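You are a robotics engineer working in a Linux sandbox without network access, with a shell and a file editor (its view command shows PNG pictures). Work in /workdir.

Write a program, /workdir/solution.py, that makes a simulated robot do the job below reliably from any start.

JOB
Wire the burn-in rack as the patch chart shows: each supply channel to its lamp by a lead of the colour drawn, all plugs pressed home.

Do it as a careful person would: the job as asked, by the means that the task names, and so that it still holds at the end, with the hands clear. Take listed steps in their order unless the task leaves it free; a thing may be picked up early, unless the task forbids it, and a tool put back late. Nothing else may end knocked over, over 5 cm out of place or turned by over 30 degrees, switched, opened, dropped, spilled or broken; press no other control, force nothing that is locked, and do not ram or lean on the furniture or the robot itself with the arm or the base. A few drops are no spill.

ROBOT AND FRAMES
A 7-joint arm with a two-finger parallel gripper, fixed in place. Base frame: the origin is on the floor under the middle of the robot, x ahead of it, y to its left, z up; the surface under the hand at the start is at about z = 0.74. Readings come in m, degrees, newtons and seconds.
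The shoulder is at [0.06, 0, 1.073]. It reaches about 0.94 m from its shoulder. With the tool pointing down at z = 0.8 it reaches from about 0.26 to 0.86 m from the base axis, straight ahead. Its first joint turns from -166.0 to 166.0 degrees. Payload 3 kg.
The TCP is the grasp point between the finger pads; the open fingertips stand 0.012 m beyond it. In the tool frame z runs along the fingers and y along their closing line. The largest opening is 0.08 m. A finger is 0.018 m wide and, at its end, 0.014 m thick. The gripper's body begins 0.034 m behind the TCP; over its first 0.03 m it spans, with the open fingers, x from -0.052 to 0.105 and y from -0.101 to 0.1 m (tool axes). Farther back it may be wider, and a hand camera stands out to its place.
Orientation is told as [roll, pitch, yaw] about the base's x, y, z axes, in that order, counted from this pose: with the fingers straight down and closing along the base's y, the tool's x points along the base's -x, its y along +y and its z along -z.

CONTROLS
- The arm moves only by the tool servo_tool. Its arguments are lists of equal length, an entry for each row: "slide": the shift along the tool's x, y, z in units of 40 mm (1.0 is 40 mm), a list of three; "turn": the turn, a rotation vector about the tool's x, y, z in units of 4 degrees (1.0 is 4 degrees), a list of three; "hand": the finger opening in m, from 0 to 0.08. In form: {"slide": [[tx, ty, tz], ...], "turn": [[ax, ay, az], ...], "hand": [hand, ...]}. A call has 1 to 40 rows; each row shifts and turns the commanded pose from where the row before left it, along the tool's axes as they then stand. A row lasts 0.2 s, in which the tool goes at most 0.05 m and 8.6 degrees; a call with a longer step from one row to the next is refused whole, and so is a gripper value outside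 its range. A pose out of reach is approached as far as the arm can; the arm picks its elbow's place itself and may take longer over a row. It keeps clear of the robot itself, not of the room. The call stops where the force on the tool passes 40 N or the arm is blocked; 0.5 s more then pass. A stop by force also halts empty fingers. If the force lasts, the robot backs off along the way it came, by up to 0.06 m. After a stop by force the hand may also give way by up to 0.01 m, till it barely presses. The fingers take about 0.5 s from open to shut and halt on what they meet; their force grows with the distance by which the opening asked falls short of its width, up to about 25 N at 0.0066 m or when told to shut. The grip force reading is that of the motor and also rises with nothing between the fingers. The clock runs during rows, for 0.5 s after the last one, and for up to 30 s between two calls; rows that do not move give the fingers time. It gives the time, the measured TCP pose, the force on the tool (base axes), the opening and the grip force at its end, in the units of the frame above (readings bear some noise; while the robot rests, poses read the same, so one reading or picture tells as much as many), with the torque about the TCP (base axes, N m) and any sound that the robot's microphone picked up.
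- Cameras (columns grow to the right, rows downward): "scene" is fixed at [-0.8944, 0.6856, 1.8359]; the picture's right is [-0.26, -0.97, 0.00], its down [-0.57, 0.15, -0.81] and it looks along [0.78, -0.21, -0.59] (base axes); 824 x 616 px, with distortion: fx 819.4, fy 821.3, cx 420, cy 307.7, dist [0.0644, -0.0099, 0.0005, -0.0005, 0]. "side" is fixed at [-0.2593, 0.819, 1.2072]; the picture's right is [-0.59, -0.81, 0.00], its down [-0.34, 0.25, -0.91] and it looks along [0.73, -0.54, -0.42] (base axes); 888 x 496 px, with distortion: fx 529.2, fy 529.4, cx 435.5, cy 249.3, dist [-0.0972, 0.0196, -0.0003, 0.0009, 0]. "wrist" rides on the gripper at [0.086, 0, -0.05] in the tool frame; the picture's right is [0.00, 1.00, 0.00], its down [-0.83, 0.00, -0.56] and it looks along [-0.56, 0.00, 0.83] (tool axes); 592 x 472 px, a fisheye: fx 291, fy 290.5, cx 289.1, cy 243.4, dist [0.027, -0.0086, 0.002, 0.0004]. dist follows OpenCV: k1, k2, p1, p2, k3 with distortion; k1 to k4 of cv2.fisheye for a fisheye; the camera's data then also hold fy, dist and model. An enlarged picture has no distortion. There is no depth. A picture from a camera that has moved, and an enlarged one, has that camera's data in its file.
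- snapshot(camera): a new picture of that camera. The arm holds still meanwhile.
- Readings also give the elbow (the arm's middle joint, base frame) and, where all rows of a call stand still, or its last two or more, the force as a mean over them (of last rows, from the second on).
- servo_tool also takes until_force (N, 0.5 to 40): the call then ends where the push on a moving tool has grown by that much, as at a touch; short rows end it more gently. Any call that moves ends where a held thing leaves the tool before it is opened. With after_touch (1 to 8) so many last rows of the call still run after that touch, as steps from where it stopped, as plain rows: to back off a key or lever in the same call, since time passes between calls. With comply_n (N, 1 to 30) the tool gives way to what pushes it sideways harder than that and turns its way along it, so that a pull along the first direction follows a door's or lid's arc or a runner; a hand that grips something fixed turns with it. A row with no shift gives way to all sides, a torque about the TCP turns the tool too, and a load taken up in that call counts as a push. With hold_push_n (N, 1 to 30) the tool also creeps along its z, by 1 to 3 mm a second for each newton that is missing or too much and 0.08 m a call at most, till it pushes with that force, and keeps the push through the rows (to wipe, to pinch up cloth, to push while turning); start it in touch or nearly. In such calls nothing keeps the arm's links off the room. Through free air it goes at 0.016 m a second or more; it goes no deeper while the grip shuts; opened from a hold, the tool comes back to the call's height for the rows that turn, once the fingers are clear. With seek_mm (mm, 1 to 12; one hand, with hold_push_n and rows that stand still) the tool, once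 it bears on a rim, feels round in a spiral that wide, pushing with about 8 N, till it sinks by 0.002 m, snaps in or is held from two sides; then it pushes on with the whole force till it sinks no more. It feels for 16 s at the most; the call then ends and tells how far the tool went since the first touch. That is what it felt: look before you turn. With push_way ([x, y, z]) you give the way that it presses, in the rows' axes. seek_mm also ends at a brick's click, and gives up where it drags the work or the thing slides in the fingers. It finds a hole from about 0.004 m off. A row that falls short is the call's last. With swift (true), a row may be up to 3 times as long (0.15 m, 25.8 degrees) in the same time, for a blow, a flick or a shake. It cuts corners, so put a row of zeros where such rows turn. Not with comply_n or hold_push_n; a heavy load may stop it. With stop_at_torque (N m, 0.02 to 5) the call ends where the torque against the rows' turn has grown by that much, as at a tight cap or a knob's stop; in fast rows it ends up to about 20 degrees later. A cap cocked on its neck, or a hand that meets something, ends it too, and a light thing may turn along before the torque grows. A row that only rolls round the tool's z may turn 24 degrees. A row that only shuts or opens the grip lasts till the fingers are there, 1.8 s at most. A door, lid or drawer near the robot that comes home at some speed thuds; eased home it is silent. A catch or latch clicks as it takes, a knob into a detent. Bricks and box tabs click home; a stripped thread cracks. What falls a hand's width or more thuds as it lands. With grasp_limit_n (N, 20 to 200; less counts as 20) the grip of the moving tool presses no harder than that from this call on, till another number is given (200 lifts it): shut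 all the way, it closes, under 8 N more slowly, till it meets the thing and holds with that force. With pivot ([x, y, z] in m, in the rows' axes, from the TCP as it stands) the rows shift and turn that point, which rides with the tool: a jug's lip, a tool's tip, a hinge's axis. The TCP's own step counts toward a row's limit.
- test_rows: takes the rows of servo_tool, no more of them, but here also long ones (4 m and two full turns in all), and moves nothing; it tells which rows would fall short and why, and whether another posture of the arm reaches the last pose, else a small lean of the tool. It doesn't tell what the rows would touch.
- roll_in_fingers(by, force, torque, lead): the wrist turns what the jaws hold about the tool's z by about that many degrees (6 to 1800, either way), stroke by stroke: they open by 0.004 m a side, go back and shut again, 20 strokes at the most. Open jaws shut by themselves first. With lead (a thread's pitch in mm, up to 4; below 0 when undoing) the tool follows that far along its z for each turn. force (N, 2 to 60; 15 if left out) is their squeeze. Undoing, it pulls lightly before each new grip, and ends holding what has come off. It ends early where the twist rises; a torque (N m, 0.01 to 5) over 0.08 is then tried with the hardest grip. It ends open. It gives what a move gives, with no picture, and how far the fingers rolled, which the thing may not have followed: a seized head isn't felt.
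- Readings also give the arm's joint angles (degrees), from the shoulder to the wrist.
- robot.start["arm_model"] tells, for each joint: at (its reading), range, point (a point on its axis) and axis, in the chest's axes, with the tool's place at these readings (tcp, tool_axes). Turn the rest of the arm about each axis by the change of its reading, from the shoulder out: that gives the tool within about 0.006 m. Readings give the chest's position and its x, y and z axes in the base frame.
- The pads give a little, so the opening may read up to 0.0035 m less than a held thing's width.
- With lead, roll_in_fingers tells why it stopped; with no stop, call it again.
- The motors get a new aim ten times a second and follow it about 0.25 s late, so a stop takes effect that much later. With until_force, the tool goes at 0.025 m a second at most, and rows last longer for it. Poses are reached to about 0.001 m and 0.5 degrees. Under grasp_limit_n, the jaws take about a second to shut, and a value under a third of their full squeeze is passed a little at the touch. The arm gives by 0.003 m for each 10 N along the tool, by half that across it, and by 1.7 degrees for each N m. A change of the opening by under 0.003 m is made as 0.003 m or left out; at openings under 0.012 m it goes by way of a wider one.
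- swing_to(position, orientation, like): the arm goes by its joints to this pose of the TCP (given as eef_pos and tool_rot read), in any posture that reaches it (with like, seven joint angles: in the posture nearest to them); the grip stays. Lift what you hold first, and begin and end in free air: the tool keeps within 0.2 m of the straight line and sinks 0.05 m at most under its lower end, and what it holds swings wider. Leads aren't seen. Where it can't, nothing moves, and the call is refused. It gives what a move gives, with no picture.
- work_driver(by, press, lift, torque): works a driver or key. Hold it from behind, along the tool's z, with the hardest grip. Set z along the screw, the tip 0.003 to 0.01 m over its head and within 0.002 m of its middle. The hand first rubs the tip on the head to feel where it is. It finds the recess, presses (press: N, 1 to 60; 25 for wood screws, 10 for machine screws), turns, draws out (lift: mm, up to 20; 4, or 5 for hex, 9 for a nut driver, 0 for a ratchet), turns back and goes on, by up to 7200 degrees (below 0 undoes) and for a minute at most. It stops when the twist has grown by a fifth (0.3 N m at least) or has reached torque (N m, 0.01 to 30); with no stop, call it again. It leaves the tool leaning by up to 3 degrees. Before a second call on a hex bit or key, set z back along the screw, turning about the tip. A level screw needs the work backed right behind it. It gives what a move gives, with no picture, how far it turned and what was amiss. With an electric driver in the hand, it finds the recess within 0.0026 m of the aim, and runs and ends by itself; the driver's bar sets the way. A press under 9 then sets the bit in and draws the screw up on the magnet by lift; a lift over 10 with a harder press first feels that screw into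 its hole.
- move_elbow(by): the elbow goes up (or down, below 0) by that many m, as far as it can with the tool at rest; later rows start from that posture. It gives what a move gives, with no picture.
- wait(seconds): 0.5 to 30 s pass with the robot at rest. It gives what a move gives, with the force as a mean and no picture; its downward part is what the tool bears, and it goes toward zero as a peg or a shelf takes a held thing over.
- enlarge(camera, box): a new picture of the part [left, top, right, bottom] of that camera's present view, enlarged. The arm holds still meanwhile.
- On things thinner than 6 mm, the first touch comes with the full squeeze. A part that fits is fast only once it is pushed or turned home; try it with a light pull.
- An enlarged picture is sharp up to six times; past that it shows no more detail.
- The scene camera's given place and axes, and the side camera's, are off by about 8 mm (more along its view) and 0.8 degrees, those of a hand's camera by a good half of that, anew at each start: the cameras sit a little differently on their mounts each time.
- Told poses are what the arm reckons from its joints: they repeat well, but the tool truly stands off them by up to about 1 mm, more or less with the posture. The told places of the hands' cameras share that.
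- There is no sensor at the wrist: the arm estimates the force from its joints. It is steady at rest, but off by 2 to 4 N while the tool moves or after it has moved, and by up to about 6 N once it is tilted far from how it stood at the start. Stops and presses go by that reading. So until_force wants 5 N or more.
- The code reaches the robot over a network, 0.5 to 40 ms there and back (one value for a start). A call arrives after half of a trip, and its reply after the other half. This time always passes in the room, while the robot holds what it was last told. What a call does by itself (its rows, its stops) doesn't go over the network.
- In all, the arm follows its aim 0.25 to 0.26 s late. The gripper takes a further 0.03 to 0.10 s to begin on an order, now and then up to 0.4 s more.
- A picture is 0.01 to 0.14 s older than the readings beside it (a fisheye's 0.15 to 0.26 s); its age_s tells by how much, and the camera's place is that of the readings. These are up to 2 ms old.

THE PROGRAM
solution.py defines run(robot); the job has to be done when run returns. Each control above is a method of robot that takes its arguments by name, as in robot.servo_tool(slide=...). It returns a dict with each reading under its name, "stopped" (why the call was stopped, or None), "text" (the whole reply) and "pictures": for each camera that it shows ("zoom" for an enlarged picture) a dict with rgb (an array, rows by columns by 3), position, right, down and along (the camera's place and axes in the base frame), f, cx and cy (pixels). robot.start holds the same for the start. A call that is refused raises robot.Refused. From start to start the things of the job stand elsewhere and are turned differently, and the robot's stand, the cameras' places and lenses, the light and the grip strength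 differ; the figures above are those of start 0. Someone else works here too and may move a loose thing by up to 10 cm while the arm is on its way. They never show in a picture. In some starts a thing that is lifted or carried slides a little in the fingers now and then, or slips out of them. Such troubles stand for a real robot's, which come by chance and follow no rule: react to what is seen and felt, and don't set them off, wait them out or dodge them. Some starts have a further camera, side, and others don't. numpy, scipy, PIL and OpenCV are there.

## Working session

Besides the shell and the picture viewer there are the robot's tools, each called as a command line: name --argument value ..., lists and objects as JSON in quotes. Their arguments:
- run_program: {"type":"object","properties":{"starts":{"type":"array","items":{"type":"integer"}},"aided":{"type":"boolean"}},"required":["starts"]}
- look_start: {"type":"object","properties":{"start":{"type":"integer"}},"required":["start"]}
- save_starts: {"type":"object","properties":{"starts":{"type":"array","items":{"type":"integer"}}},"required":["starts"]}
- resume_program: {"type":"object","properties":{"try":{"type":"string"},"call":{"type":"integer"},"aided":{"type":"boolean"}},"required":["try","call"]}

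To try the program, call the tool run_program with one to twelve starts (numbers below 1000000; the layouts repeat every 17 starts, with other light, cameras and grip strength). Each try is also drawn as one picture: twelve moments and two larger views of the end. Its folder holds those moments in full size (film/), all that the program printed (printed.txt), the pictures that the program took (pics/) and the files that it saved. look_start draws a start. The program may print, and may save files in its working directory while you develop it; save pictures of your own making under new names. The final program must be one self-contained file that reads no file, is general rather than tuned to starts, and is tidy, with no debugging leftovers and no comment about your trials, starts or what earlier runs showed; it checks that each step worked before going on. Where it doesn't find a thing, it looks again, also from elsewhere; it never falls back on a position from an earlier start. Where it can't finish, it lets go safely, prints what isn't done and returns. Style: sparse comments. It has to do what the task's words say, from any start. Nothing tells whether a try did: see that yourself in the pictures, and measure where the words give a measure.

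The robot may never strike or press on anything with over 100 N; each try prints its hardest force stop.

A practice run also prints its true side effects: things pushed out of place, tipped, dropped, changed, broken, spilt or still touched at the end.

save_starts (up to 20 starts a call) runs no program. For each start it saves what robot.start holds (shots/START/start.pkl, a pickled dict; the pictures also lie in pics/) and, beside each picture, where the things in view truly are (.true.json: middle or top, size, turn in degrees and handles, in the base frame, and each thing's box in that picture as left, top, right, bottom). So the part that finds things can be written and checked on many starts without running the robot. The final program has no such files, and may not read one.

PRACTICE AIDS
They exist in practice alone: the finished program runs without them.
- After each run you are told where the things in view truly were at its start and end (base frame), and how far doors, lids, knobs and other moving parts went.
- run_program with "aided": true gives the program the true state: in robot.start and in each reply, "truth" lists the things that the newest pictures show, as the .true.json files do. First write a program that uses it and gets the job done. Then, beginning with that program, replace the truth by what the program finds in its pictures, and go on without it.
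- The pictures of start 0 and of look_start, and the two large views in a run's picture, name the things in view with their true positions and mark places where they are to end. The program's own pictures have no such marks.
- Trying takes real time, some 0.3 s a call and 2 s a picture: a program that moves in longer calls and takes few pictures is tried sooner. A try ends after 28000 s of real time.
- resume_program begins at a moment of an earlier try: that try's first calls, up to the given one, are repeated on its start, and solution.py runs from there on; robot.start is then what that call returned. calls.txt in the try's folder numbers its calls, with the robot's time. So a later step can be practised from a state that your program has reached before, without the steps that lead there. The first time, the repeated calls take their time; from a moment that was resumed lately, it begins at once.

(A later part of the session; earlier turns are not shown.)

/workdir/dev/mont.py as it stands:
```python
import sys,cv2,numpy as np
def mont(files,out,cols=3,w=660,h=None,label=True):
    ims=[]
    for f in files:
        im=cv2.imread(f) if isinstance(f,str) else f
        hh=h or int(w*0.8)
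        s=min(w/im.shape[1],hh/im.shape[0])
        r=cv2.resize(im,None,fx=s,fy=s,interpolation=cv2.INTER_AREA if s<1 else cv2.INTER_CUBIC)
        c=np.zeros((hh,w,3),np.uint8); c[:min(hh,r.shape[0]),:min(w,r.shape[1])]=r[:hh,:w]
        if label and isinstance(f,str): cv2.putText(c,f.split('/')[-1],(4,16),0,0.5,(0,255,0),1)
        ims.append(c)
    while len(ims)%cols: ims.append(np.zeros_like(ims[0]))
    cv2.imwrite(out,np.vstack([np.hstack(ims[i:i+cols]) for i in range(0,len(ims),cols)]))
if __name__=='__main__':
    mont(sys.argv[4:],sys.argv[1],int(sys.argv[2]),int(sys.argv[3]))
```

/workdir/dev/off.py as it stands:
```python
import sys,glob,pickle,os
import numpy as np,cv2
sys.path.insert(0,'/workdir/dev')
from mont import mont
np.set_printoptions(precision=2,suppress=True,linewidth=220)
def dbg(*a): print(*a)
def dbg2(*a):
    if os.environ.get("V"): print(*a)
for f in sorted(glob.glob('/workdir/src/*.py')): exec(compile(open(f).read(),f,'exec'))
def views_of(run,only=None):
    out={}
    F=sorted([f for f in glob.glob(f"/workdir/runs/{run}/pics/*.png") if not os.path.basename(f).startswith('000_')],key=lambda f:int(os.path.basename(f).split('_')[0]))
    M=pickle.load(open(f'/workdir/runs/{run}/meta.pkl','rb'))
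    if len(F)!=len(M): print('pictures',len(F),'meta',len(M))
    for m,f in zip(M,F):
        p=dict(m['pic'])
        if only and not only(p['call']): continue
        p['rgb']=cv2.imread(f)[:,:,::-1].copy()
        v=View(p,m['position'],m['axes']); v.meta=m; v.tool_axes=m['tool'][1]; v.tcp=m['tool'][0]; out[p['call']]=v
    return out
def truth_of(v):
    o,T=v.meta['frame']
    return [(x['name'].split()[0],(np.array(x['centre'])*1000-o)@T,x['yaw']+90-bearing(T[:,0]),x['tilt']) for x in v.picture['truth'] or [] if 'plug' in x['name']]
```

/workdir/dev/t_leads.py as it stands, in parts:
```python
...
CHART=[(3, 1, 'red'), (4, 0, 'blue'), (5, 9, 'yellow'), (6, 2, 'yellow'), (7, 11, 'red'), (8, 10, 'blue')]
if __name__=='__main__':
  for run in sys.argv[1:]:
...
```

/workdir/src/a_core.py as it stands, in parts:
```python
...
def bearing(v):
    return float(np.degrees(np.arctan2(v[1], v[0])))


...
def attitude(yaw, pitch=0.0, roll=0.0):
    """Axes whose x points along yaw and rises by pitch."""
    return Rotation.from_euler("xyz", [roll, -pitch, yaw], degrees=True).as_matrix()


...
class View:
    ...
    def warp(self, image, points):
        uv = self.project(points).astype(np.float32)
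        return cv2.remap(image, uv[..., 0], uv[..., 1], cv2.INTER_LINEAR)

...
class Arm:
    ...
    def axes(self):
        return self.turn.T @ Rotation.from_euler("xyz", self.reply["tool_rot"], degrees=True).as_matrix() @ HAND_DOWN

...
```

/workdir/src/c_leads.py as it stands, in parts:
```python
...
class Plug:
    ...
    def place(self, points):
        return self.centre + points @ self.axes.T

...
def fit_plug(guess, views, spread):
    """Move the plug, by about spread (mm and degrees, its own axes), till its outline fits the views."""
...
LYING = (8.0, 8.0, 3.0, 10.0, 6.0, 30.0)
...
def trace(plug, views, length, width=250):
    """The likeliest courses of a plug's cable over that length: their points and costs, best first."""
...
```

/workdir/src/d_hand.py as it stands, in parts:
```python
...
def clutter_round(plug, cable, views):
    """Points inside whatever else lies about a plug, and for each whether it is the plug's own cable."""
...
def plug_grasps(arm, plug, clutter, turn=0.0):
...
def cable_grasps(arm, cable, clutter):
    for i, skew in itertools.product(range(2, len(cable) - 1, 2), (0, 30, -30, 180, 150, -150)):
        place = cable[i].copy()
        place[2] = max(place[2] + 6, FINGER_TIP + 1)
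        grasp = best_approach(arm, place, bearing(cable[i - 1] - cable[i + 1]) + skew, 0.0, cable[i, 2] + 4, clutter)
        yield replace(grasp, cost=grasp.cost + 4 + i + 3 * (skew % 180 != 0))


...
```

run_program --starts '[0,1,10]' --aided true

```text
start 0: the program ran to its end; ended at 50 s after 40 calls; force stops 0; side effects: none; picture: runs/007_start0/film.png
truly, at the start (base frame, m): red patch lead middle [0.155, 0.42, 0.745]; red plug middle [0.148, 0.552, 0.747], turned -9.0 degrees; red plug middle [0.205, 0.532, 0.747], turned -9.0 degrees; blue patch lead middle [0.214, 0.389, 0.743]; blue plug middle [0.282, 0.497, 0.747], turned -44.0 degrees; blue plug middle [0.325, 0.453, 0.747], turned -46.0 degrees; yellow patch lead middle [0.349, 0.291, 0.744]; yellow plug middle [0.386, 0.415, 0.747], turned -31.0 degrees; yellow plug middle [0.438, 0.381, 0.747], turned -30.0 degrees; yellow patch lead middle [0.412, 0.244, 0.744]; yellow plug middle [0.491, 0.344, 0.747], turned -50.0 degrees; yellow plug middle [0.528, 0.295, 0.747], turned -54.0 degrees; red patch lead middle [0.5, 0.126, 0.744]; red plug middle [0.567, 0.238, 0.747], turned -44.0 degrees; red plug middle [0.603, 0.193, 0.747], turned -46.0 degrees; blue patch lead middle [0.598, 0.093, 0.744]
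truly, at the end (base frame, m): red patch lead middle [0.155, 0.42, 0.745]; red plug middle [0.148, 0.552, 0.747], turned -9.0 degrees; red plug middle [0.205, 0.532, 0.747], turned -9.0 degrees; blue patch lead middle [0.214, 0.389, 0.743]; blue plug middle [0.282, 0.497, 0.747], turned -44.0 degrees; blue plug middle [0.325, 0.453, 0.747], turned -46.0 degrees; yellow patch lead middle [0.349, 0.291, 0.744]; yellow plug middle [0.386, 0.415, 0.747], turned -31.0 degrees; yellow plug middle [0.438, 0.381, 0.747], turned -30.0 degrees; yellow patch lead middle [0.412, 0.244, 0.744]; yellow plug middle [0.491, 0.344, 0.747], turned -50.0 degrees; yellow plug middle [0.528, 0.295, 0.747], turned -54.0 degrees; red patch lead middle [0.5, 0.126, 0.744]; red plug middle [0.567, 0.238, 0.747], turned -44.0 degrees; red plug middle [0.603, 0.193, 0.747], turned -46.0 degrees; blue patch lead middle [0.598, 0.093, 0.744]
Stopped: the rack's sockets were not found
steps 0 time 49.5 undone 0

start 1: the program ran to its end; ended at 920 s after 499 calls; force stops 0; side effects: none; picture: runs/007_start1/film.png
truly, at the start (base frame, m): red patch lead middle [0.266, 0.449, 0.744]; red plug middle [0.254, 0.578, 0.747], turned -8.0 degrees; red plug middle [0.314, 0.565, 0.747], turned -9.0 degrees; blue patch lead middle [0.264, 0.4, 0.745]; blue plug middle [0.325, 0.512, 0.747], turned -35.0 degrees; blue plug middle [0.371, 0.471, 0.747], turned -45.0 degrees; yellow patch lead middle [0.317, 0.322, 0.743]; yellow plug middle [0.433, 0.379, 0.747], turned -67.0 degrees; yellow plug middle [0.442, 0.321, 0.747], turned -80.0 degrees; yellow patch lead middle [0.427, 0.229, 0.765]; yellow plug middle [0.509, 0.312, 0.747], turned -18.0 degrees; yellow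 plug middle [0.548, 0.269, 0.747], turned 15.0 degrees; red patch lead middle [0.471, 0.141, 0.743]; red plug middle [0.577, 0.211, 0.747], turned -67.0 degrees; red plug middle [0.598, 0.155, 0.747], turned -71.0 degrees; blue patch lead middle [0.607, 0.052, 0.743]
truly, at the end (base frame, m): red patch lead middle [0.329, 0.502, 0.769]; red plug middle [0.353, 0.593, 0.782], turned -45.0 degrees; red plug middle [0.476, 0.47, 0.782], turned -47.0 degrees; blue patch lead middle [0.343, 0.476, 0.762]; blue plug middle [0.293, 0.653, 0.781], turned -43.0 degrees; blue plug middle [0.506, 0.44, 0.782], turned -45.0 degrees; yellow patch lead middle [0.412, 0.373, 0.761]; yellow plug middle [0.413, 0.533, 0.782], turned -45.0 degrees; yellow plug middle [0.565, 0.38, 0.782], turned -45.0 degrees; yellow patch lead middle [0.535, 0.251, 0.762]; yellow plug middle [0.536, 0.41, 0.782], turned -127.0 degrees; yellow plug middle [0.688, 0.257, 0.782], turned 165.0 degrees; red patch lead middle [0.632, 0.176, 0.762]; red plug middle [0.595, 0.35, 0.782], turned -45.0 degrees; red plug middle [0.809, 0.137, 0.782], turned -45.0 degrees; blue patch lead middle [0.598, 0.183, 0.764]
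steps 17 time 919.7 undone 0

start 10: the program ran to its end; ended at 623 s after 356 calls; force stops 0; side effects: none; picture: runs/007_start10/film.png
truly, at the start (base frame, m): red patch lead middle [0.101, 0.584, 0.743]; red plug middle [0.216, 0.638, 0.747], turned -79.0 degrees; red plug middle [0.228, 0.577, 0.747], turned -79.0 degrees; blue patch lead middle [0.347, 0.446, 0.743]; blue plug middle [0.345, 0.574, 0.747], turned -13.0 degrees; blue plug middle [0.405, 0.56, 0.747], turned -13.0 degrees; yellow patch lead middle [0.394, 0.335, 0.745]; yellow plug middle [0.423, 0.454, 0.747], turned -28.0 degrees; yellow plug middle [0.48, 0.436, 0.747], turned -31.0 degrees; yellow patch lead middle [0.423, 0.304, 0.743]; yellow plug middle [0.524, 0.384, 0.747], turned -66.0 degrees; yellow plug middle [0.547, 0.326, 0.747], turned -64.0 degrees; red patch lead middle [0.551, 0.221, 0.743]; red plug middle [0.626, 0.324, 0.747], turned -50.0 degrees; red plug middle [0.666, 0.276, 0.747], turned -50.0 degrees; blue patch lead middle [0.631, 0.077, 0.743]
truly, at the end (base frame, m): red patch lead middle [0.336, 0.515, 0.758]; red plug middle [0.353, 0.664, 0.782], turned -45.0 degrees; red plug middle [0.476, 0.54, 0.782], turned -45.0 degrees; blue patch lead middle [0.331, 0.547, 0.764]; blue plug middle [0.293, 0.724, 0.782], turned -45.0 degrees; blue plug middle [0.506, 0.51, 0.782], turned -45.0 degrees; yellow patch lead middle [0.406, 0.45, 0.759]; yellow plug middle [0.413, 0.604, 0.782], turned -45.0 degrees; yellow plug middle [0.565, 0.451, 0.782], turned -46.0 degrees; yellow patch lead middle [0.53, 0.325, 0.76]; yellow plug middle [0.536, 0.481, 0.782], turned -45.0 degrees; yellow plug middle [0.688, 0.328, 0.782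], turned -46.0 degrees; red patch lead middle [0.631, 0.248, 0.764]; red plug middle [0.595, 0.421, 0.782], turned -45.0 degrees; red plug middle [0.809, 0.208, 0.782], turned -45.0 degrees; blue patch lead middle [0.599, 0.252, 0.759]
steps 13 time 622.5 undone 0
```

```bash
cd /workdir; cut -c1-170 runs/007_start0/log.txt | head -30; grep -v '^  #' runs/007_start1/log.txt | grep -v '^   \(red\|blue\|yellow\)' | cut -c1-200; cd dev; python mont.py ../view/a.png 3 592 $(ls ../runs/007_start0/pics/*wrist.png | head -9)
```

```text
  #1 t=2/1 to [420. 300. 220.] err [-0.3 -0.2  0.3] yaw 36 F [ 0. -1.  2.] gap 80.0  
  #3 t=4/5 to [-130    0  170] err [ 0.4  0.2 -0.5] yaw 0 F [-2. -1.  0.] gap 80.0  
  #5 t=6/8 to [-120  190  130] err [0.3 0.2 0.2] yaw 30 F [-0. -1.  1.] gap 80.0  
  #7 t=9/12 to [-120  220  130] err [0.3 0.2 0.3] yaw -30 F [-2. -3.  1.] gap 80.0  
  #9 t=13/16 to [-150    0  170] err [ 0.1 -0.6  0.2] yaw 0 F [-2. -0.  3.] gap 80.0  
  #11 t=16/20 to [-120 -220  130] err [-0.8 -0.1 -0.3] yaw 30 F [ 0. -2.  1.] gap 80.0  
  #13 t=18/23 to [-120 -190  130] err [0.4 0.2 0.5] yaw -30 F [-2. -3.  1.] gap 80.0  
  #15 t=21/28 to [-130    0  180] err [-0.3  0.7 -0.6] yaw 7 F [ 1. -1.  2.] gap 80.0  
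  #17 t=23/31 to [-130    0  180] err [-0.2  0.4 -0.1] yaw -7 F [-1.  0.  1.] gap 80.0  
  #19 t=25/34 to [-100    0  100] err [-0.8 -0.4 -0.3] yaw -0 F [-2. -2.  0.] gap 80.0  
survey [ 5.17  0.46 -4.44 -0.47  0.23  0.33 -4.44  3.61  0.7  -0.99] [2 5 7 6 7 7 6 7 6 7 6 2] 0.25154550589658087
  #21 t=28/39 to [-110    0  290] err [-0.1 -0.2  0.1] yaw 0 F [-2. -1.  2.] gap 80.0  
signs [0.98 1.   0.93 0.95 1.   0.98] [0.63 0.01 0.68 0.59 0.68 0.68]
  #23 t=30/41 to [-70   0 330] err [-0.4  0.3 -0.1] yaw 0 F [-1. -1.  1.] gap 80.0  
signs [0.96 0.99 0.94 0.95 0.99 0.99] [0.65 0.04 0.67 0.55 0.71 0.63]
  #25 t=32/44 to [-140   40  270] err [0.3 0.2 0.1] yaw -0 F [-2.  0.  2.] gap 80.0  
signs [0.97 1.   0.94 0.95 0.99 0.99] [0.63 0.02 0.68 0.53 0.7  0.65]
  #27 t=34/48 to [-90 -40 350] err [ 0.1 -0.5  0.4] yaw 0 F [-0.  0.  1.] gap 80.0  
signs [0.98 0.99 0.94 0.95 0.98 0.99] [0.62 0.03 0.67 0.59 0.72 0.63]
  #29 t=39/53 to [-90. -30. 220.] err [0.1 0.1 0.1] yaw -161 F [-0. -3. -1.] gap 80.0  
  #31 t=41/57 to [-90. -30. 170.] err [ 0.1  0.6 -0.1] yaw -162 F [-1. -1.  1.] gap 80.0  
  #33 t=43/60 to [-81.4 -48.8 220. ] err [-0.2 -0.2 -0.1] yaw -137 F [ 1. -1. -1.] gap 80.0  
  #35 t=44/64 to [-94.4  -9.8 220. ] err [  3.2 -14.3   0.6] yaw -168 F [-1. -2. -2.] gap 80.0  FAILED None
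  #37 t=47/69 to [-68.9 -65.2 260. ] err [-0.   0.2 -0.2] yaw -112 F [-1. -0. -0.] gap 80.0  
  #39 t=50/72 to [-94.2  10.8 260. ] err [ 11.3 -32.3   0. ] yaw -169 F [-1. -1. -1.] gap 80.0  FAILED None
survey [-0.14 -0.01 -1.17 -0.33 -0.1   0.13  3.44  0.87  0.6  -0.4 ] [2 5 7 6 7 7 7 7 6 7 5 2] 0.5179506785051436
signs [1.   0.99 0.98 0.99 0.98 0.99] [0.33 0.53 0.57 0.12 0.73 0.69]
signs [0.98 0.99 0.94 0.95 0.99 0.9 ] [ 0.64 -0.01  0.7   0.58  0.65  0.68]
STOCK 28 elbow [0.186, 0.2231, 1.2751] [79.0, 47.3, -78.5, 100.8, 35.9, 82.8, -53.8]
CONNECT yellow [-100.26  -29.17    7.08] 3 try 1
  inspect 34 [-100.57  -28.72    7.34] yaw -6 pitch 1 [0.78, 0.86, 0.88] TRUTH off [-0.6 -0.1  0.9] yaw -33 tilt 90
  grasp [-103.56  -28.43   15.8 ] slide [0. 0. 0.] cost 0.0 clutter 2215
   held [-0.91 -0.    7.75] -> [-0.97 -0.03  7.61] pitch 0.1 -> -1.2 [0.93] TRUTH off [-0.7 -0.1  1.2] yaw -120 tilt 89
   depth 4.3 F [-7.21 -0.    2.5 ]
  OUTCOME home
STOCK 54 elbow [0.1871, 0.2061, 1.292] [77.4, 42.3, -74.4, 101.3, 31.0, 80.3, -50.8]
CONNECT yellow [-99.06 -85.82   9.29] D try 1
  inspect 60 [-99.56 -85.69  10.21] yaw -48 pitch -11 [0.86, 0.88, 0.89] TRUTH off [-1.  -0.5  0.8] yaw -92 tilt 75
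  grasp [-101.52  -83.5    19.28] slide [0. 0. 0.] cost 0.0 clutter 1145
   held [-2.47 -0.    8.83] -> [-3.28 -0.08  8.63] pitch -0.1 -> -3.6 [0.91] TRUTH off [-0.9 -0.3  1.2] yaw -98 tilt 87
   depth 3.2 F [-7.78  3.39  3.4 ]
  OUTCOME home
STOCK 80 elbow [-0.0251, 0.2201, 1.2988] [131.6, 43.1, -85.3, 111.3, 42.0, 86.0, -14.4]
CONNECT red [-60.19 287.57   7.72] 1 try 1
  inspect 86 [-59.84 287.55   7.9 ] yaw 36 pitch 1 [0.87, 0.8, 0.91] TRUTH off [-0.9 -0.6  1.5] yaw 0 tilt 90
  grasp [-62.26 285.78  16.32] slide [0. 0. 0.] cost 6.0 clutter 2164
   held [-0.77  0.    8.41] -> [-0.66 -0.1   7.62] pitch -0.1 -> -0.6 [0.86] TRUTH off [-1.4 -0.6  1.5] yaw 0 tilt 90
   depth 3.4 F [-7.99  0.49  1.6 ]
  OUTCOME home
STOCK 106 elbow [0.1861, 0.2149, 1.2838] [78.4, 44.7, -76.5, 101.3, 33.5, 81.3, -52.4]
STOCK 120 elbow [-0.0761, 0.196, 1.2958] [144.8, 42.9, -81.8, 117.5, 47.1, 79.9, -3.9]
CONNECT red [-93.52 338.69   7.63] B try 1
  inspect 126 [-93.58 338.9    7.85] yaw 37 pitch 1 [0.86, 0.81, 0.91] TRUTH off [-1.4 -0.9  1.5] yaw 0 tilt 90
  grasp [-95.96 337.07  16.29] slide [0. 0. 0.] cost 0.0 clutter 188
   held [-0.46  0.    9.07] -> [-0.5   0.12  8.77] pitch -0.2 -> 1.2 [0.88] TRUTH off [-0.5 -0.2  1.1] yaw 0 tilt 88
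   depth 4.0 F [-0.07 -0.21  1.3 ]
  OUTCOME home
STOCK 147 elbow [0.1872, 0.2061, 1.292] [77.5, 42.2, -74.4, 101.5, 31.0, 80.1, -50.9]
STOCK 161 elbow [-0.0631, 0.1889, 1.3091] [144.0, 39.0, -79.6, 118.0, 43.9, 77.2, -2.1]
CONNECT yellow [-142.09   24.74    7.39] 4 try 1
  inspect 167 [-141.95   24.19    7.05] yaw -36 pitch 1 [0.82, 0.83, 0.86] TRUTH off [-1.  -0.9  0.6] yaw -1 tilt 90
  grasp [-144.38   25.94   15.5 ] slide [0. 0. 0.] cost 3.4 clutter 1626
   held [-0.97 -0.    8.81] -> [-0.7   0.    8.59] pitch -0.1 -> -0.3 [0.91] TRUTH off [-0.7 -0.2  0.8] yaw 0 tilt 89
   depth 3.5 F [-7.99  1.06  2.8 ]
  OUTCOME home
STOCK 187 elbow [-0.0339, 0.227, 1.2891] [132.1, 46.2, -87.1, 111.0, 44.3, 87.7, -15.7]
STOCK 201 elbow [0.2439, 0.2011, 1.2531] [64.5, 51.3, -73.8, 101.4, 38.2, 76.2, -65.2]
CONNECT yellow [-105.92   73.04    7.58] C try 1
  inspect 207 [-105.62   73.06    7.48] yaw -29 pitch 1 [0.85, 0.9, 0.87] TRUTH off [-0.7 -0.8  1.1] yaw -0 tilt 90
  grasp [-108.24   74.53   15.93] slide [0. 0. 0.] cost 0.0 clutter 3350
   held [-0.81  0.    9.23] -> [-1.66  0.12  9.42] pitch 0.0 -> 0.2 [0.91] TRUTH off [-0.2 -1.   0.7] yaw -0 tilt 89
   depth 4.4 F [-7.07  0.14  3.2 ]
  OUTCOME home
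STOCK 227 elbow [0.1881, 0.2039, 1.2931] [77.0, 41.9, -73.8, 101.2, 30.4, 80.3, -50.4]
CONNECT blue [ -90.63 -253.09    7.36] 6 try 1
  inspect 233 [ -90.91 -253.24    7.45] yaw -1 pitch 1 [0.89, 0.92, 0.92] 
  grasp [ -93.91 -253.2    15.92] slide [0. 0. 0.] cost 0.0 clutter 2841
   held [-0.28  0.    9.12] -> [-0.43  0.28  8.26] pitch 0.0 -> 1.8 [0.85] 
   depth 4.0 F [-5.94  1.84  3.4 ]
  OUTCOME home
STOCK 253 elbow [-0.002, 0.2001, 1.324] [130.0, 35.0, -80.4, 111.8, 35.3, 81.8, -9.6]
CONNECT blue [ -90.13 -315.21    7.51] E try 1
  inspect 259 [ -89.68 -315.38    6.56] yaw -29 pitch 1 [0.94, 0.9, 0.91] 
  grasp [ -92.31 -313.93   15.5 ] slide [0. 0. 0.] cost 0.0 clutter 135
   held [-0.74 -0.    8.5 ] -> [-0.3   0.14  7.14] pitch 0.1 -> 1.1 [0.84] 
   depth 3.3 F [-9.69  4.31  4.6 ]
  OUTCOME home
STOCK 279 elbow [-0.0091, 0.2028, 1.3199] [131.1, 36.7, -82.0, 112.2, 36.7, 82.3, -11.0]
CONNECT red [-124.29 -148.9     7.66] 5 try 1
  inspect 285 [-124.6  -148.79    7.72] yaw -22 pitch 1 [0.9, 0.89, 0.87] TRUTH off [-1.3 -0.6  1.3] yaw -0 tilt 90
  grasp [-127.37 -147.64   19.99] slide [31.99  4.09 10.12] cost 20.4 clutter 2424
   held [ 0.51 -0.   12.88] -> [ 0.46 -0.05 12.85] pitch -0.1 -> -0.7 [0.99] TRUTH off [-0.7 -0.3  1.3] yaw 0 tilt 89
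   depth 3.3 F [-8.2   0.71  3.7 ]
  OUTCOME home
STOCK 305 elbow [-0.0172, 0.211, 1.3103] [131.6, 39.7, -83.7, 111.8, 39.3, 84.1, -12.4]
CONNECT red [-148.48 -204.38    7.14] F try 1
  inspect 311 [-148.21 -204.27    6.04] yaw -22 pitch 2 [0.69, 0.65, 0.71] TRUTH off [-0.2 -0.3 -0.4] yaw -1 tilt 90
  grasp [-150.99 -203.14   15.5 ] slide [-64.86  26.32   0.  ] cost 23.2 clutter 1035
   held [-0.29 -0.    9.51] -> [-0.65 -0.    8.34] pitch -0.2 -> -1.4 [0.87] TRUTH off [-0.5  0.4  0.7] yaw 0 tilt 88
   depth 4.2 F [-5.09  2.69  1.6 ]
  OUTCOME home
STOCK 331 elbow [-0.0381, 0.2321, 1.2809] [132.0, 48.3, -87.9, 110.8, 46.1, 89.2, -16.8]
CONNECT blue [-84.66 178.99   7.33] 2 try 1
  inspect 337 [-84.09 178.9    7.14] yaw 13 pitch -0 [0.58, 0.81, 0.51] TRUTH off [-1.1 -0.3  0.7] yaw 0 tilt 90
  grasp [-87.   178.2   19.46] slide [20.42  4.9   0.  ] cost 67.4 clutter 4068
  ASIDE [-102.66  -30.34    5.86] yaw 28 slide [-18.59  -9.77   0.  ] cost 24.5 to [-100.     73.99    7.  ]
STOCK 348 elbow [0.1859, 0.2141, 1.2852] [78.4, 44.4, -76.4, 101.3, 33.0, 81.3, -52.1]
CONNECT blue [-84.65 178.65   7.13] 2 try 2
  inspect 354 [-84.18 178.85   7.37] yaw 13 pitch 0 [0.8, 0.54, 0.51] TRUTH off [-1.2 -0.4  1. ] yaw 0 tilt 90
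  grasp [-87.1  178.16  19.65] slide [27.25  6.45  0.  ] cost 68.0 clutter 4065
  ASIDE [-102.44  -30.4     5.63] yaw 29 slide [-18.39 -10.14   0.  ] cost 24.0 to [-100.     73.65    7.  ]
STOCK 367 elbow [0.188, 0.2041, 1.2941] [77.1, 41.6, -73.8, 101.5, 30.4, 79.9, -50.3]
STOCK 381 elbow [-0.058, 0.1861, 1.314] [143.8, 37.5, -78.9, 118.3, 42.5, 76.3, -1.4]
CONNECT blue [-122.74  129.82    8.27] 2 try 3
  inspect 387 [-122.3   129.95    7.  ] yaw 46 pitch 1 [0.75, 0.94, 0.89] TRUTH off [-1.1 -1.2  0.6] yaw 0 tilt 90
  grasp [-124.38  127.79   15.5 ] slide [-33.96 -35.32   0.  ] cost 21.9 clutter 2613
  ASIDE [-36.92 -35.37   6.  ] yaw 38 slide [0. 0. 0.] cost 12.1 to [-115.     84.82    7.  ]
STOCK 400 elbow [0.1892, 0.1981, 1.2979] [76.3, 40.1, -72.3, 101.4, 28.7, 79.5, -49.4]
CONNECT blue [-115.36   78.96    7.69] 2 try 4
  inspect 406 [-115.33   79.13    7.41] yaw -9 pitch 0 [0.94, 0.93, 0.94] TRUTH off [-1.2 -1.1  1. ] yaw 0 tilt 90
  grasp [-118.3    79.6    15.89] slide [0. 0. 0.] cost 0.0 clutter 2556
   held [-0.96 -0.    9.63] -> [-0.77 -0.04  8.39] pitch -0.0 -> 1.3 [0.76] TRUTH off [-1.6  0.3  1.9] yaw 0 tilt 89
   depth 3.8 F [-7.5   0.28  0.9 ]
  OUTCOME home
STOCK 426 elbow [0.19, 0.1881, 1.3071] [75.2, 37.5, -69.9, 101.8, 26.1, 78.4, -47.7]
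STOCK 440 elbow [-0.028, 0.173, 1.336] [141.0, 29.8, -73.9, 119.1, 36.0, 71.9, 3.1]
CONNECT blue [-93.81 188.37   7.21] A try 1
  inspect 446 [-93.97 188.38   7.22] yaw 60 pitch -0 [0.79, 0.53, 0.83] TRUTH off [-1.1 -0.8  0.8] yaw -0 tilt 90
  grasp [-95.49 185.79  15.73] slide [-3.98 42.33 13.8 ] cost 20.7 clutter 3759
   held [-0.42  0.    8.02] -> [-2.01 -0.1   5.9 ] pitch 0.1 -> 4.2 [0.83] TRUTH off [-2.6 -0.   1.5] yaw 0 tilt 96
   depth 3.2 F [-7.71 -0.64  2.9 ]
  OUTCOME home
STOCK 467 elbow [0.191, 0.1779, 1.3131] [73.7, 35.0, -67.3, 102.0, 23.4, 77.2, -45.8]
PRESS C [-14.28 194.6   41.99]
STOCK 483 elbow [0.1932, 0.1729, 1.3159] [72.5, 34.0, -65.6, 101.9, 22.4, 77.0, -45.1]
PRESS C [-14.25 194.89  42.05]
STOCK 499 elbow [0.194, 0.1651, 1.3208] [71.3, 32.1, -63.4, 102.3, 20.4, 76.2, -43.8]
```

View /workdir/view/a.png

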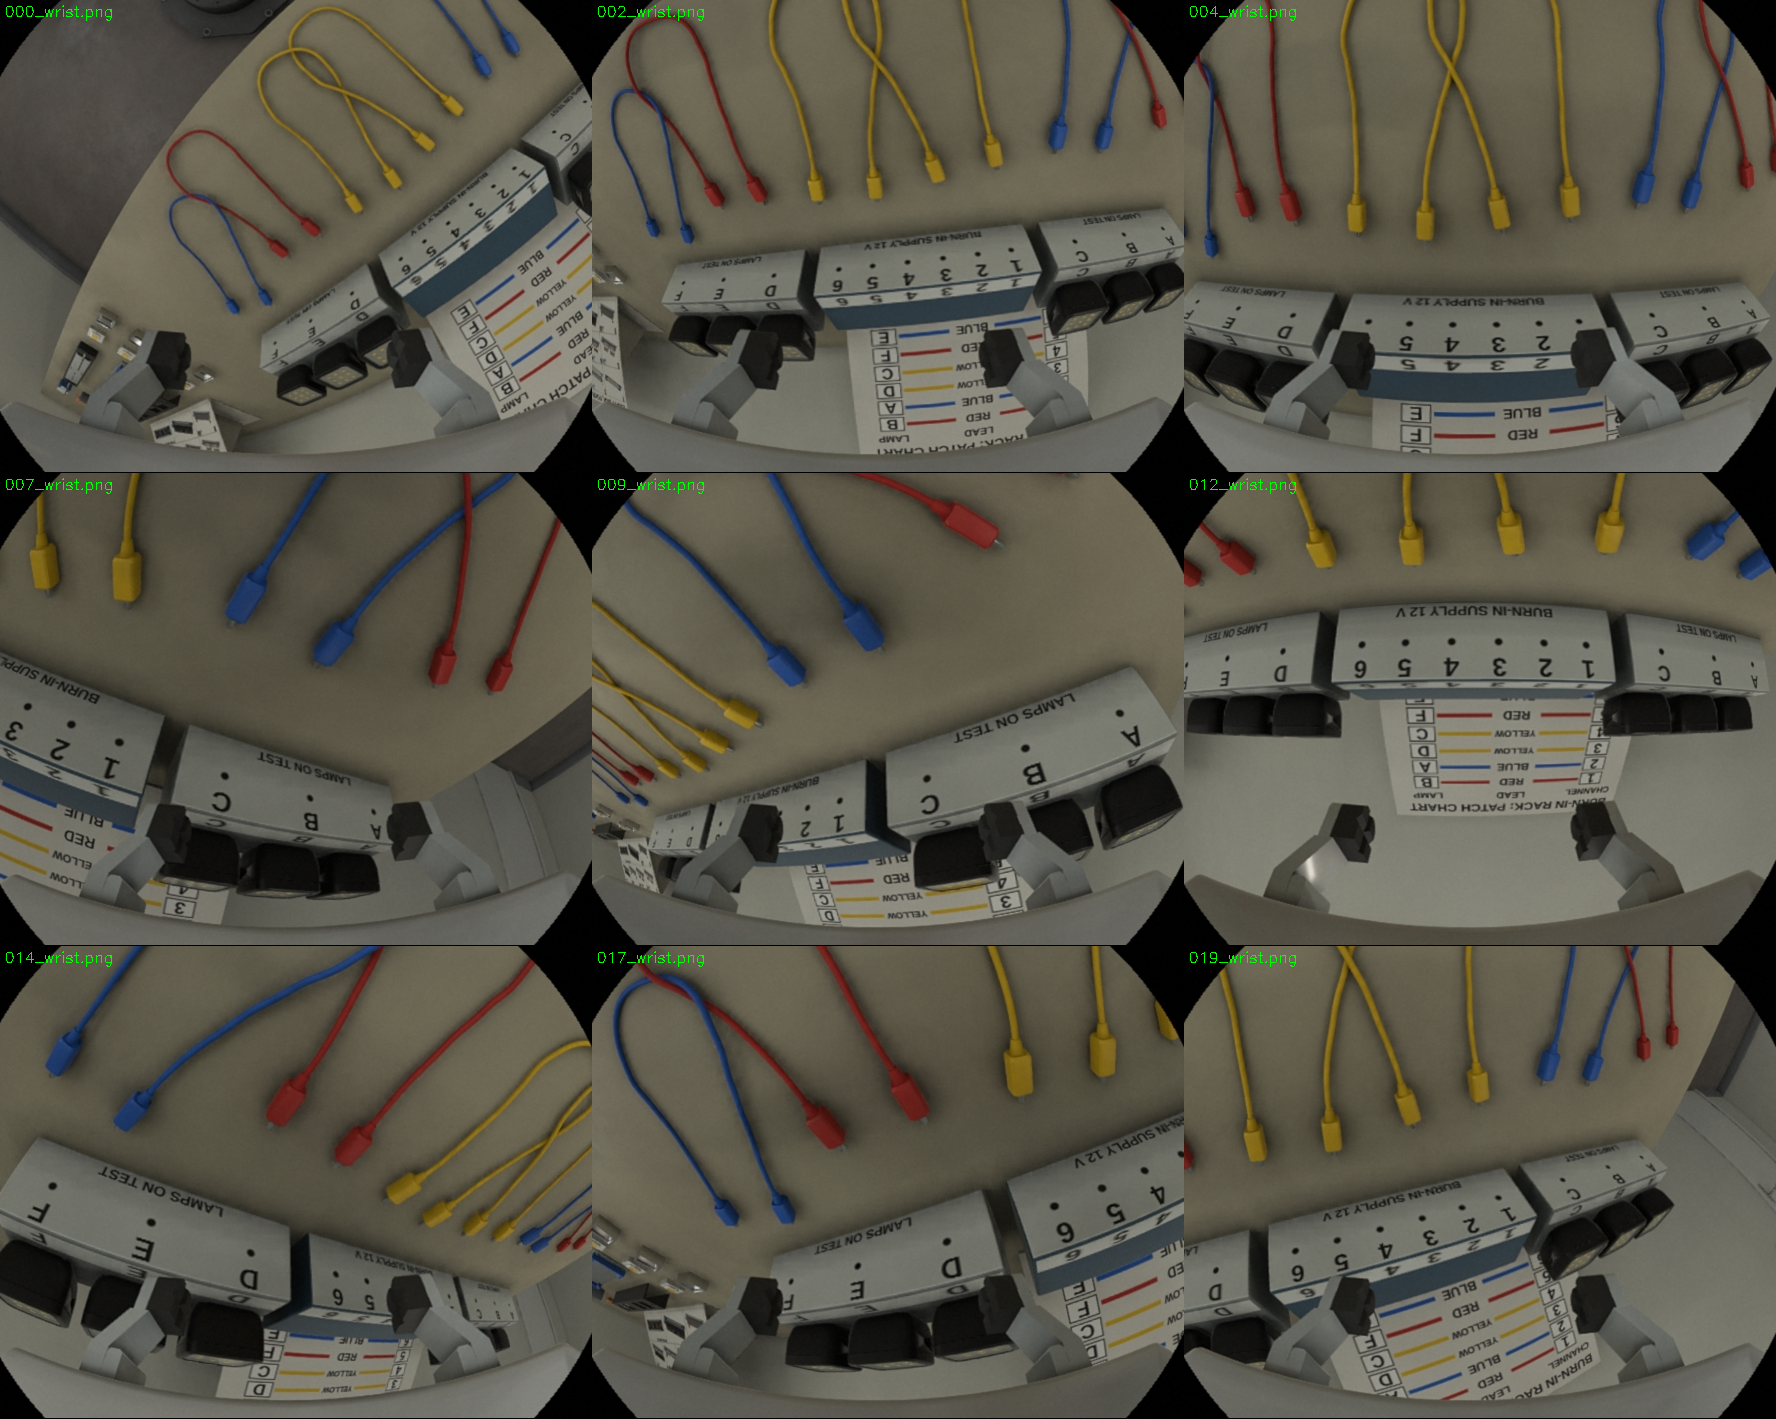

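View /workdir/runs/007_start1/film.png

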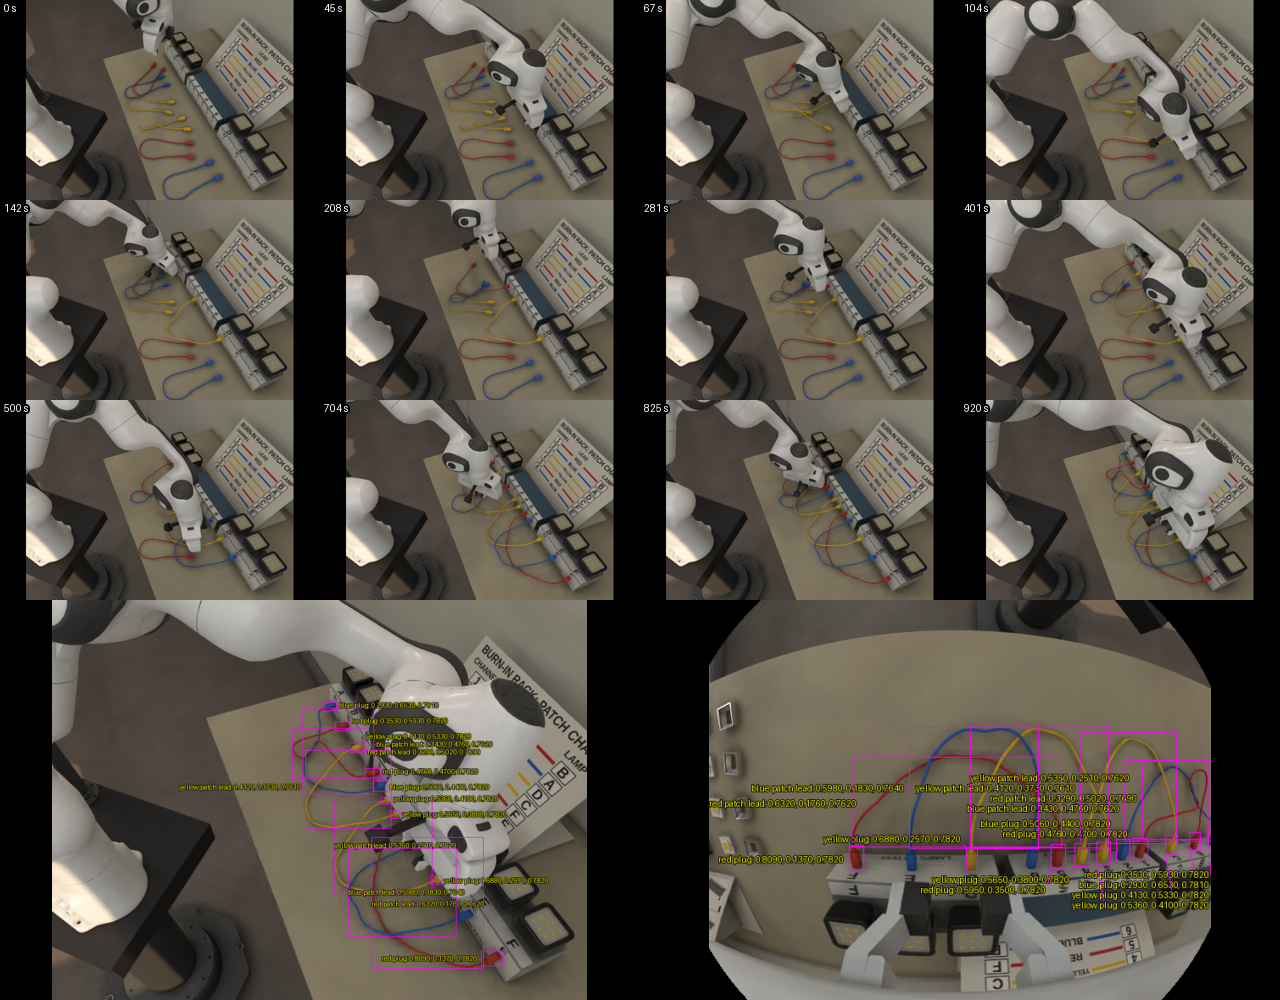

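```bash
cd /workdir; grep -A3 'STOCK \(467\|499\|106\|120\|147\|187\|367\|426\)' runs/007_start1/log.txt | cut -c1-190 | grep -v STOCK; echo; awk '/inspect 337/,/STOCK 367/' runs/007_start1/log.txt | cut -c1-150 | grep '^  #'; grep -v '^  #' runs/007_start10/log.txt | grep -v '^   \(red\|blue\|yellow\)' | grep 'grasp\|ASIDE\|depth\|PRESS\|OUTC' | cut -c1-110; tail -3 runs/007_start10/log.txt
```

```text
   red ['1-0.8 0.88', '-93,338,7/36 0.88', '-124,-148,6/-21 0.88', '-148,-203,6/-25 0.85'] [46, 616, 617]
   yellow ['3-0.9 0.86', 'D-0.7 0.79', '-107,72,7/-21 0.84', '-142,24,7/-35 0.82'] [39, 607, 608]
   blue ['-91,-315,6/0 0.87', '-90,-253,7/-1 0.85'] [19]
--
   red ['1-0.3 0.79', '-148,-203,7/-25 0.86', '-93,338,7/37 0.86', '-124,-148,7/-21 0.85'] [38, 616, 617]
   yellow ['3-0.4 0.87', 'D-0.3 0.81', '-107,72,7/-22 0.83', '-142,24,7/-35 0.83'] [25, 607, 608]
   blue ['-90,-253,7/-1 0.89', '-91,-315,7/-1 0.89', '-98,194,8/50 0.63'] [12, 309, 310]
--
   red ['B-0.5 0.86', '1-0.5 0.85', '-124,-149,7/-22 0.86', '-148,-203,7/-25 0.83'] [31, 616, 616]
   yellow ['3-0.7 0.82', 'D-0.4 0.77', '-107,72,7/-21 0.83', '-142,24,7/-35 0.82'] [38, 607, 608]
   blue ['-91,-315,7/-1 0.85', '-90,-253,7/-1 0.85'] [20]
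--
   red ['B-0.6 0.85', '1-0.7 0.87', '-124,-149,6/-21 0.86', '-148,-203,6/-25 0.84'] [28, 616, 616]
   yellow ['3-0.8 0.85', '4-0.6 0.86', 'D-0.8 0.78', '-105,73,7/-29 0.85'] [15, 33, 290]
   blue ['-91,-315,6/-1 0.86', '-90,-253,6/-1 0.84', '-99,178,8/170 0.35'] [20, 309, 310]
--
   red ['B-0.4 0.87', '1-0.8 0.87', '5-0.8 0.88', 'F-0.5 0.88'] [23, 616, 616]
   yellow ['C-1.1 0.81', '3-1.1 0.85', '4-0.9 0.83', 'D-1.0 0.82'] [10, 327, 343]
   blue ['6-0.3 0.85', 'E-0.3 0.84', '-122,129,8/46 0.76'] [10, 305, 309]
--
   red ['B-0.4 0.87', '1-0.6 0.86', '5-0.3 0.86', 'F-0.2 0.88'] [21, 616, 616]
   yellow ['C-0.8 0.83', '3-0.5 0.82', '4-0.6 0.83', 'D-0.7 0.78'] [10, 45, 345]
   blue ['2-0.2 0.85', '6-0.1 0.85', 'E+0.2 0.84'] [10, 303, 307]
--
   red ['B-0.7 0.86', '1-0.7 0.82', '5-0.5 0.87', 'F-0.4 0.86'] [294, 616, 616]
   yellow ['C-1.3 0.80', '3-0.8 0.83', '4-0.8 0.83', 'D-1.0 0.79'] [7, 42, 345]
   blue ['A-0.3 0.77', '2-0.5 0.83', '6-0.5 0.84', 'E-0.2 0.86'] [37, 616, 616]
--
   red ['B-0.6 0.84', '1-0.6 0.83', '5-0.5 0.87', 'F-0.2 0.86'] [69, 616, 616]
   yellow ['C-0.9 0.84', '3-0.8 0.84', '4-0.7 0.83', 'D-0.8 0.77'] [8, 41, 343]
   blue ['A-0.4 0.76', '2-0.2 0.85', '6-0.2 0.85', 'E+0.2 0.81'] [41, 616, 616]

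  #338 t=600/1031 to [-205.3  138.8   72. ] err [ 0.6 -0.4 -0.5] yaw 28 F [ 2. -1. -0.] gap 26.2  
  #339 t=604/1037 to [-186.7  148.6   13. ] err [-17.6  -9.9   1. ] yaw 28 F [-2. -1.  4.] gap 26.0  FAILED stopped in row 14: the force on the tool c
  #340 t=605/1041 to [-204.3  138.6   14. ] err [-0.4  0.7  0. ] yaw 28 F [-2.  1.  4.] gap 33.6  
  #341 t=607/1044 to [-205.   139.6   82. ] err [ 0.2 -0.4 -1.4] yaw 28 F [-1. -1.  1.] gap 34.0  
  #342 t=608/1045 to [-204.8  139.2  150. ] err [-0.1  0.1  0.1] yaw -0 F [ 0. -1. -0.] gap 34.0  
  #343 t=610/1046 to [-130  220  270] err [ 0.3 -1.3  0.5] yaw -0 F [-1. -1.  1.] gap 34.0  
  #345 t=612/1050 to [-130    0  270] err [-0.6 -0.7 -0.5] yaw -0 F [-1. -1.  2.] gap 34.0  
  #347 t=614/1053 to [-130 -220  270] err [-0.8 -0.1  0.1] yaw 0 F [-1. -1. -0.] gap 34.0  
  #349 t=627/1072 to [-49.7 108.7 140. ] err [ 0.8 -0.  -0.2] yaw 0 F [-1. -2.  1.] gap 34.0  
  #351 t=629/1076 to [-49.7 248.7 140. ] err [0.3 0.  0.2] yaw -0 F [-1. -2.  1.] gap 34.0  
  #353 t=630/1080 to [-84.7 178.7  80. ] err [ 0.4 -0.3  0.4] yaw 0 F [ 0. -1.  2.] gap 34.0  
  #355 t=634/1086 to [-205.   138.3   72. ] err [-0.   0.5 -0.3] yaw 29 F [ 1. -0.  2.] gap 26.0  
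  #356 t=639/1096 to [-186.6  148.4   13. ] err [0.  0.6 0.5] yaw 29 F [-2. -1.  1.] gap 26.2  
  #357 t=640/1102 to [-186.6  148.7   13.2] err [-0.1  0.2  0.2] yaw 29 F [-2. -1.  1.] gap 3.2  
  #358 t=646/1128 to [-206.7   67.7   15. ] err [-0.1  0.2 -0.6] yaw 16 F [ 0. -0.  1.] gap 3.2  
  #359 t=647/1132 to [-206.7   67.8   14.7] err [-0.1  0.1 -0.3] yaw 16 F [ 0. -0.  1.] gap 16.3  
  #360 t=649/1137 to [-207.2   67.7   82. ] err [-0.  -0.5  0.3] yaw 16 F [-0.  1.  0.] gap 16.3  
  #361 t=650/1138 to [-207.2   67.3  150. ] err [ 0.7  0.7 -0. ] yaw 0 F [-0.  1.  0.] gap 16.3  
  #362 t=652/1139 to [-130  220  270] err [ 0.5  0.  -0.4] yaw 0 F [ 0. -2.  0.] gap 16.3  
  #364 t=654/1142 to [-130    0  270] err [ 0.2 -0.2 -0.6] yaw 0 F [-2. -1. -0.] gap 16.3  
  #366 t=656/1146 to [-130 -220  270] err [-0.4 -0.1 -1.3] yaw 0 F [-0. -1.  1.] gap 16.3  
  grasp [-87.11  27.99  16.  ] slide [0. 0. 0.] cost 0.0 clutter 2181
   depth 4.5 F [-4.95 -0.14  2.  ]
  OUTCOME home
  grasp [-113.69   81.58   15.5 ] slide [0. 0. 0.] cost 0.0 clutter 1336
   depth 5.0 F [-6.72 -1.63  1.3 ]
  OUTCOME home
  grasp [-164.43  308.3    15.8 ] slide [0. 0. 0.] cost 0.0 clutter 2198
   depth 3.9 F [-7.35 -2.97  2.8 ]
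  OUTCOME home
  grasp [-124.54  355.33   15.5 ] slide [0. 0. 0.] cost 0.0 clutter 173
   depth 4.3 F [-9.62 -4.53  2.3 ]
  OUTCOME home
  grasp [-92.51 -38.05  15.78] slide [  3.62 -10.    14.04] cost 7.0 clutter 2297
   depth 4.1 F [-8.56 -2.9   2.6 ]
  OUTCOME home
  grasp [-117.17  -95.69   15.73] slide [0. 0. 0.] cost 0.0 clutter 1847
   depth 4.8 F [-7.57  0.63 -0.3 ]
  OUTCOME home
  grasp [-119.02 -275.96   15.88] slide [0. 0. 0.] cost 0.0 clutter 2548
   depth 4.3 F [-5.51 -1.42 -0.2 ]
  OUTCOME home
  grasp [-101.9  -333.33   15.5 ] slide [0. 0. 0.] cost 0.0 clutter 157
   depth 4.6 F [-5.37 -0.43 -0.9 ]
  OUTCOME home
  grasp [ -62.8 -153.5   15.6] slide [0. 0. 0.] cost 0.0 clutter 3183
   depth 4.0 F [-6.58 -0.78  0.3 ]
  OUTCOME home
  grasp [ -68.73 -215.46   15.76] slide [-27.9    2.38   0.  ] cost 6.5 clutter 2267
   depth 4.0 F [-7.28 -0.21  0.5 ]
  OUTCOME home
  grasp [-51.32 168.34  19.3 ] slide [ 2.64 -7.55 10.04] cost 15.6 clutter 3195
   depth 1.1 F [-1.2  -3.75  0.2 ]
  OUTCOME home
PRESS C [-14.5  194.76  42.01]
  grasp [-84.69 220.71  15.98] slide [5.92 3.74 0.  ] cost 5.0 clutter 2631
   depth 4.3 F [-5.94 -4.1  -0.2 ]
  OUTCOME home
   red ['B-0.5 0.85', '1-0.4 0.87', '5-0.4 0.85', 'F-0.2 0.90'] [9, 616, 616]
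   yellow ['C-0.8 0.84', '3-0.5 0.79', '4-0.7 0.79', 'D-0.5 0.83'] [5, 39, 341]
   blue ['A-0.0 0.88', '2-0.3 0.89', '6-0.2 0.85', 'E-0.1 0.87'] [30, 616, 616]
```

```bash
cd /workdir/dev; cat > t_insp.py <<'E'
# t_insp.py RUN CALL... : redo inspections offline and draw clutter
from off import *
import off
class FakeArm:
    def __init__(s,v): s.origin,s.turn=v.meta['frame']
def redo(run,call):
    log=open(f'../runs/{run}/log.txt').read().split('\n')
    i=[k for k,l in enumerate(log) if l.startswith(f'  inspect {call} ')][0]
    colour=[l for l in log[:i] if l.startswith('CONNECT')][-1].split()[1]
    n=[float(x) for x in re.findall(r'-?\d+\.?\d*',log[i])]
    V=list(views_of(run,lambda c:call-5<=c<=call).values())[-3:]
    p=fit_plug(Plug(colour,np.array(n[1:4]),attitude(n[4],n[5])),V,LYING)
    cable=trace(p,V,90)[0][0]
    return V,p,cable,clutter_round(p,cable,V)
def crop(v,p,R=95,S=380):
    X,Y=np.mgrid[R:-R:S*1j,R:-R:S*1j]; return np.ascontiguousarray(v.warp(v.rgb,np.stack([X,Y,0*X],-1)+p.centre)[:,:,::-1])
if __name__=='__main__':
  ims=[]
  for a in sys.argv[1:]:
    if 'start' in a: run=a; continue
    V,p,cable,(P,own)=redo(run,int(a)); arm=FakeArm(V[0])
    ims+=[np.clip(crop(v,p)*1.4,0,255).astype(np.uint8) for v in V]
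    im=np.full((380,380,3),40,np.uint8); px=lambda q:np.int32(np.stack([190-2*(q[...,1]-p.centre[1]),190-2*(q[...,0]-p.centre[0])],-1))
    cm=cv2.applyColorMap(np.arange(256,dtype=np.uint8)[None],cv2.COLORMAP_JET)[0]
    for k in np.argsort(P[:,2]): cv2.circle(im,tuple(map(int,px(P[k]))),2,(150,150,150) if own[k] else tuple(map(int,cm[int(min(255,P[k,2]*5.5))])),-1)
    cv2.polylines(im,[px(p.place(np.array([[13,7,0],[13,-7,0],[-13,-7,0],[-13,7,0]])))],True,(255,255,255))
    g=min(plug_grasps(arm,p,(P,own)),key=lambda g:g.cost); g2=min(cable_grasps(arm,cable,(P,own)),key=lambda g:g.cost)
    for gg,c in ((g,(255,0,255)),(g2,(255,255,255))):
      for s in (1,-1): cv2.polylines(im,[px(gg.landing+np.array([[9,s*13,0],[9,s*27,0],[-9,s*27,0],[-9,s*13,0]])@attitude(bearing(gg.axes[:,1])-90).T)],True,c)
    cv2.putText(im,'%s c %.0f z %.0f lift %.0f; cable %.0f'%(a,g.cost,g.place[2],g.landing[2]-g.place[2],g2.cost),(4,14),0,0.45,(255,255,255)); ims.append(im)
  mont(ims,'../view/a.png',4,380,380)
E
python t_insp.py 007_start1 285 311 337 446
```

```text
(no output)
```

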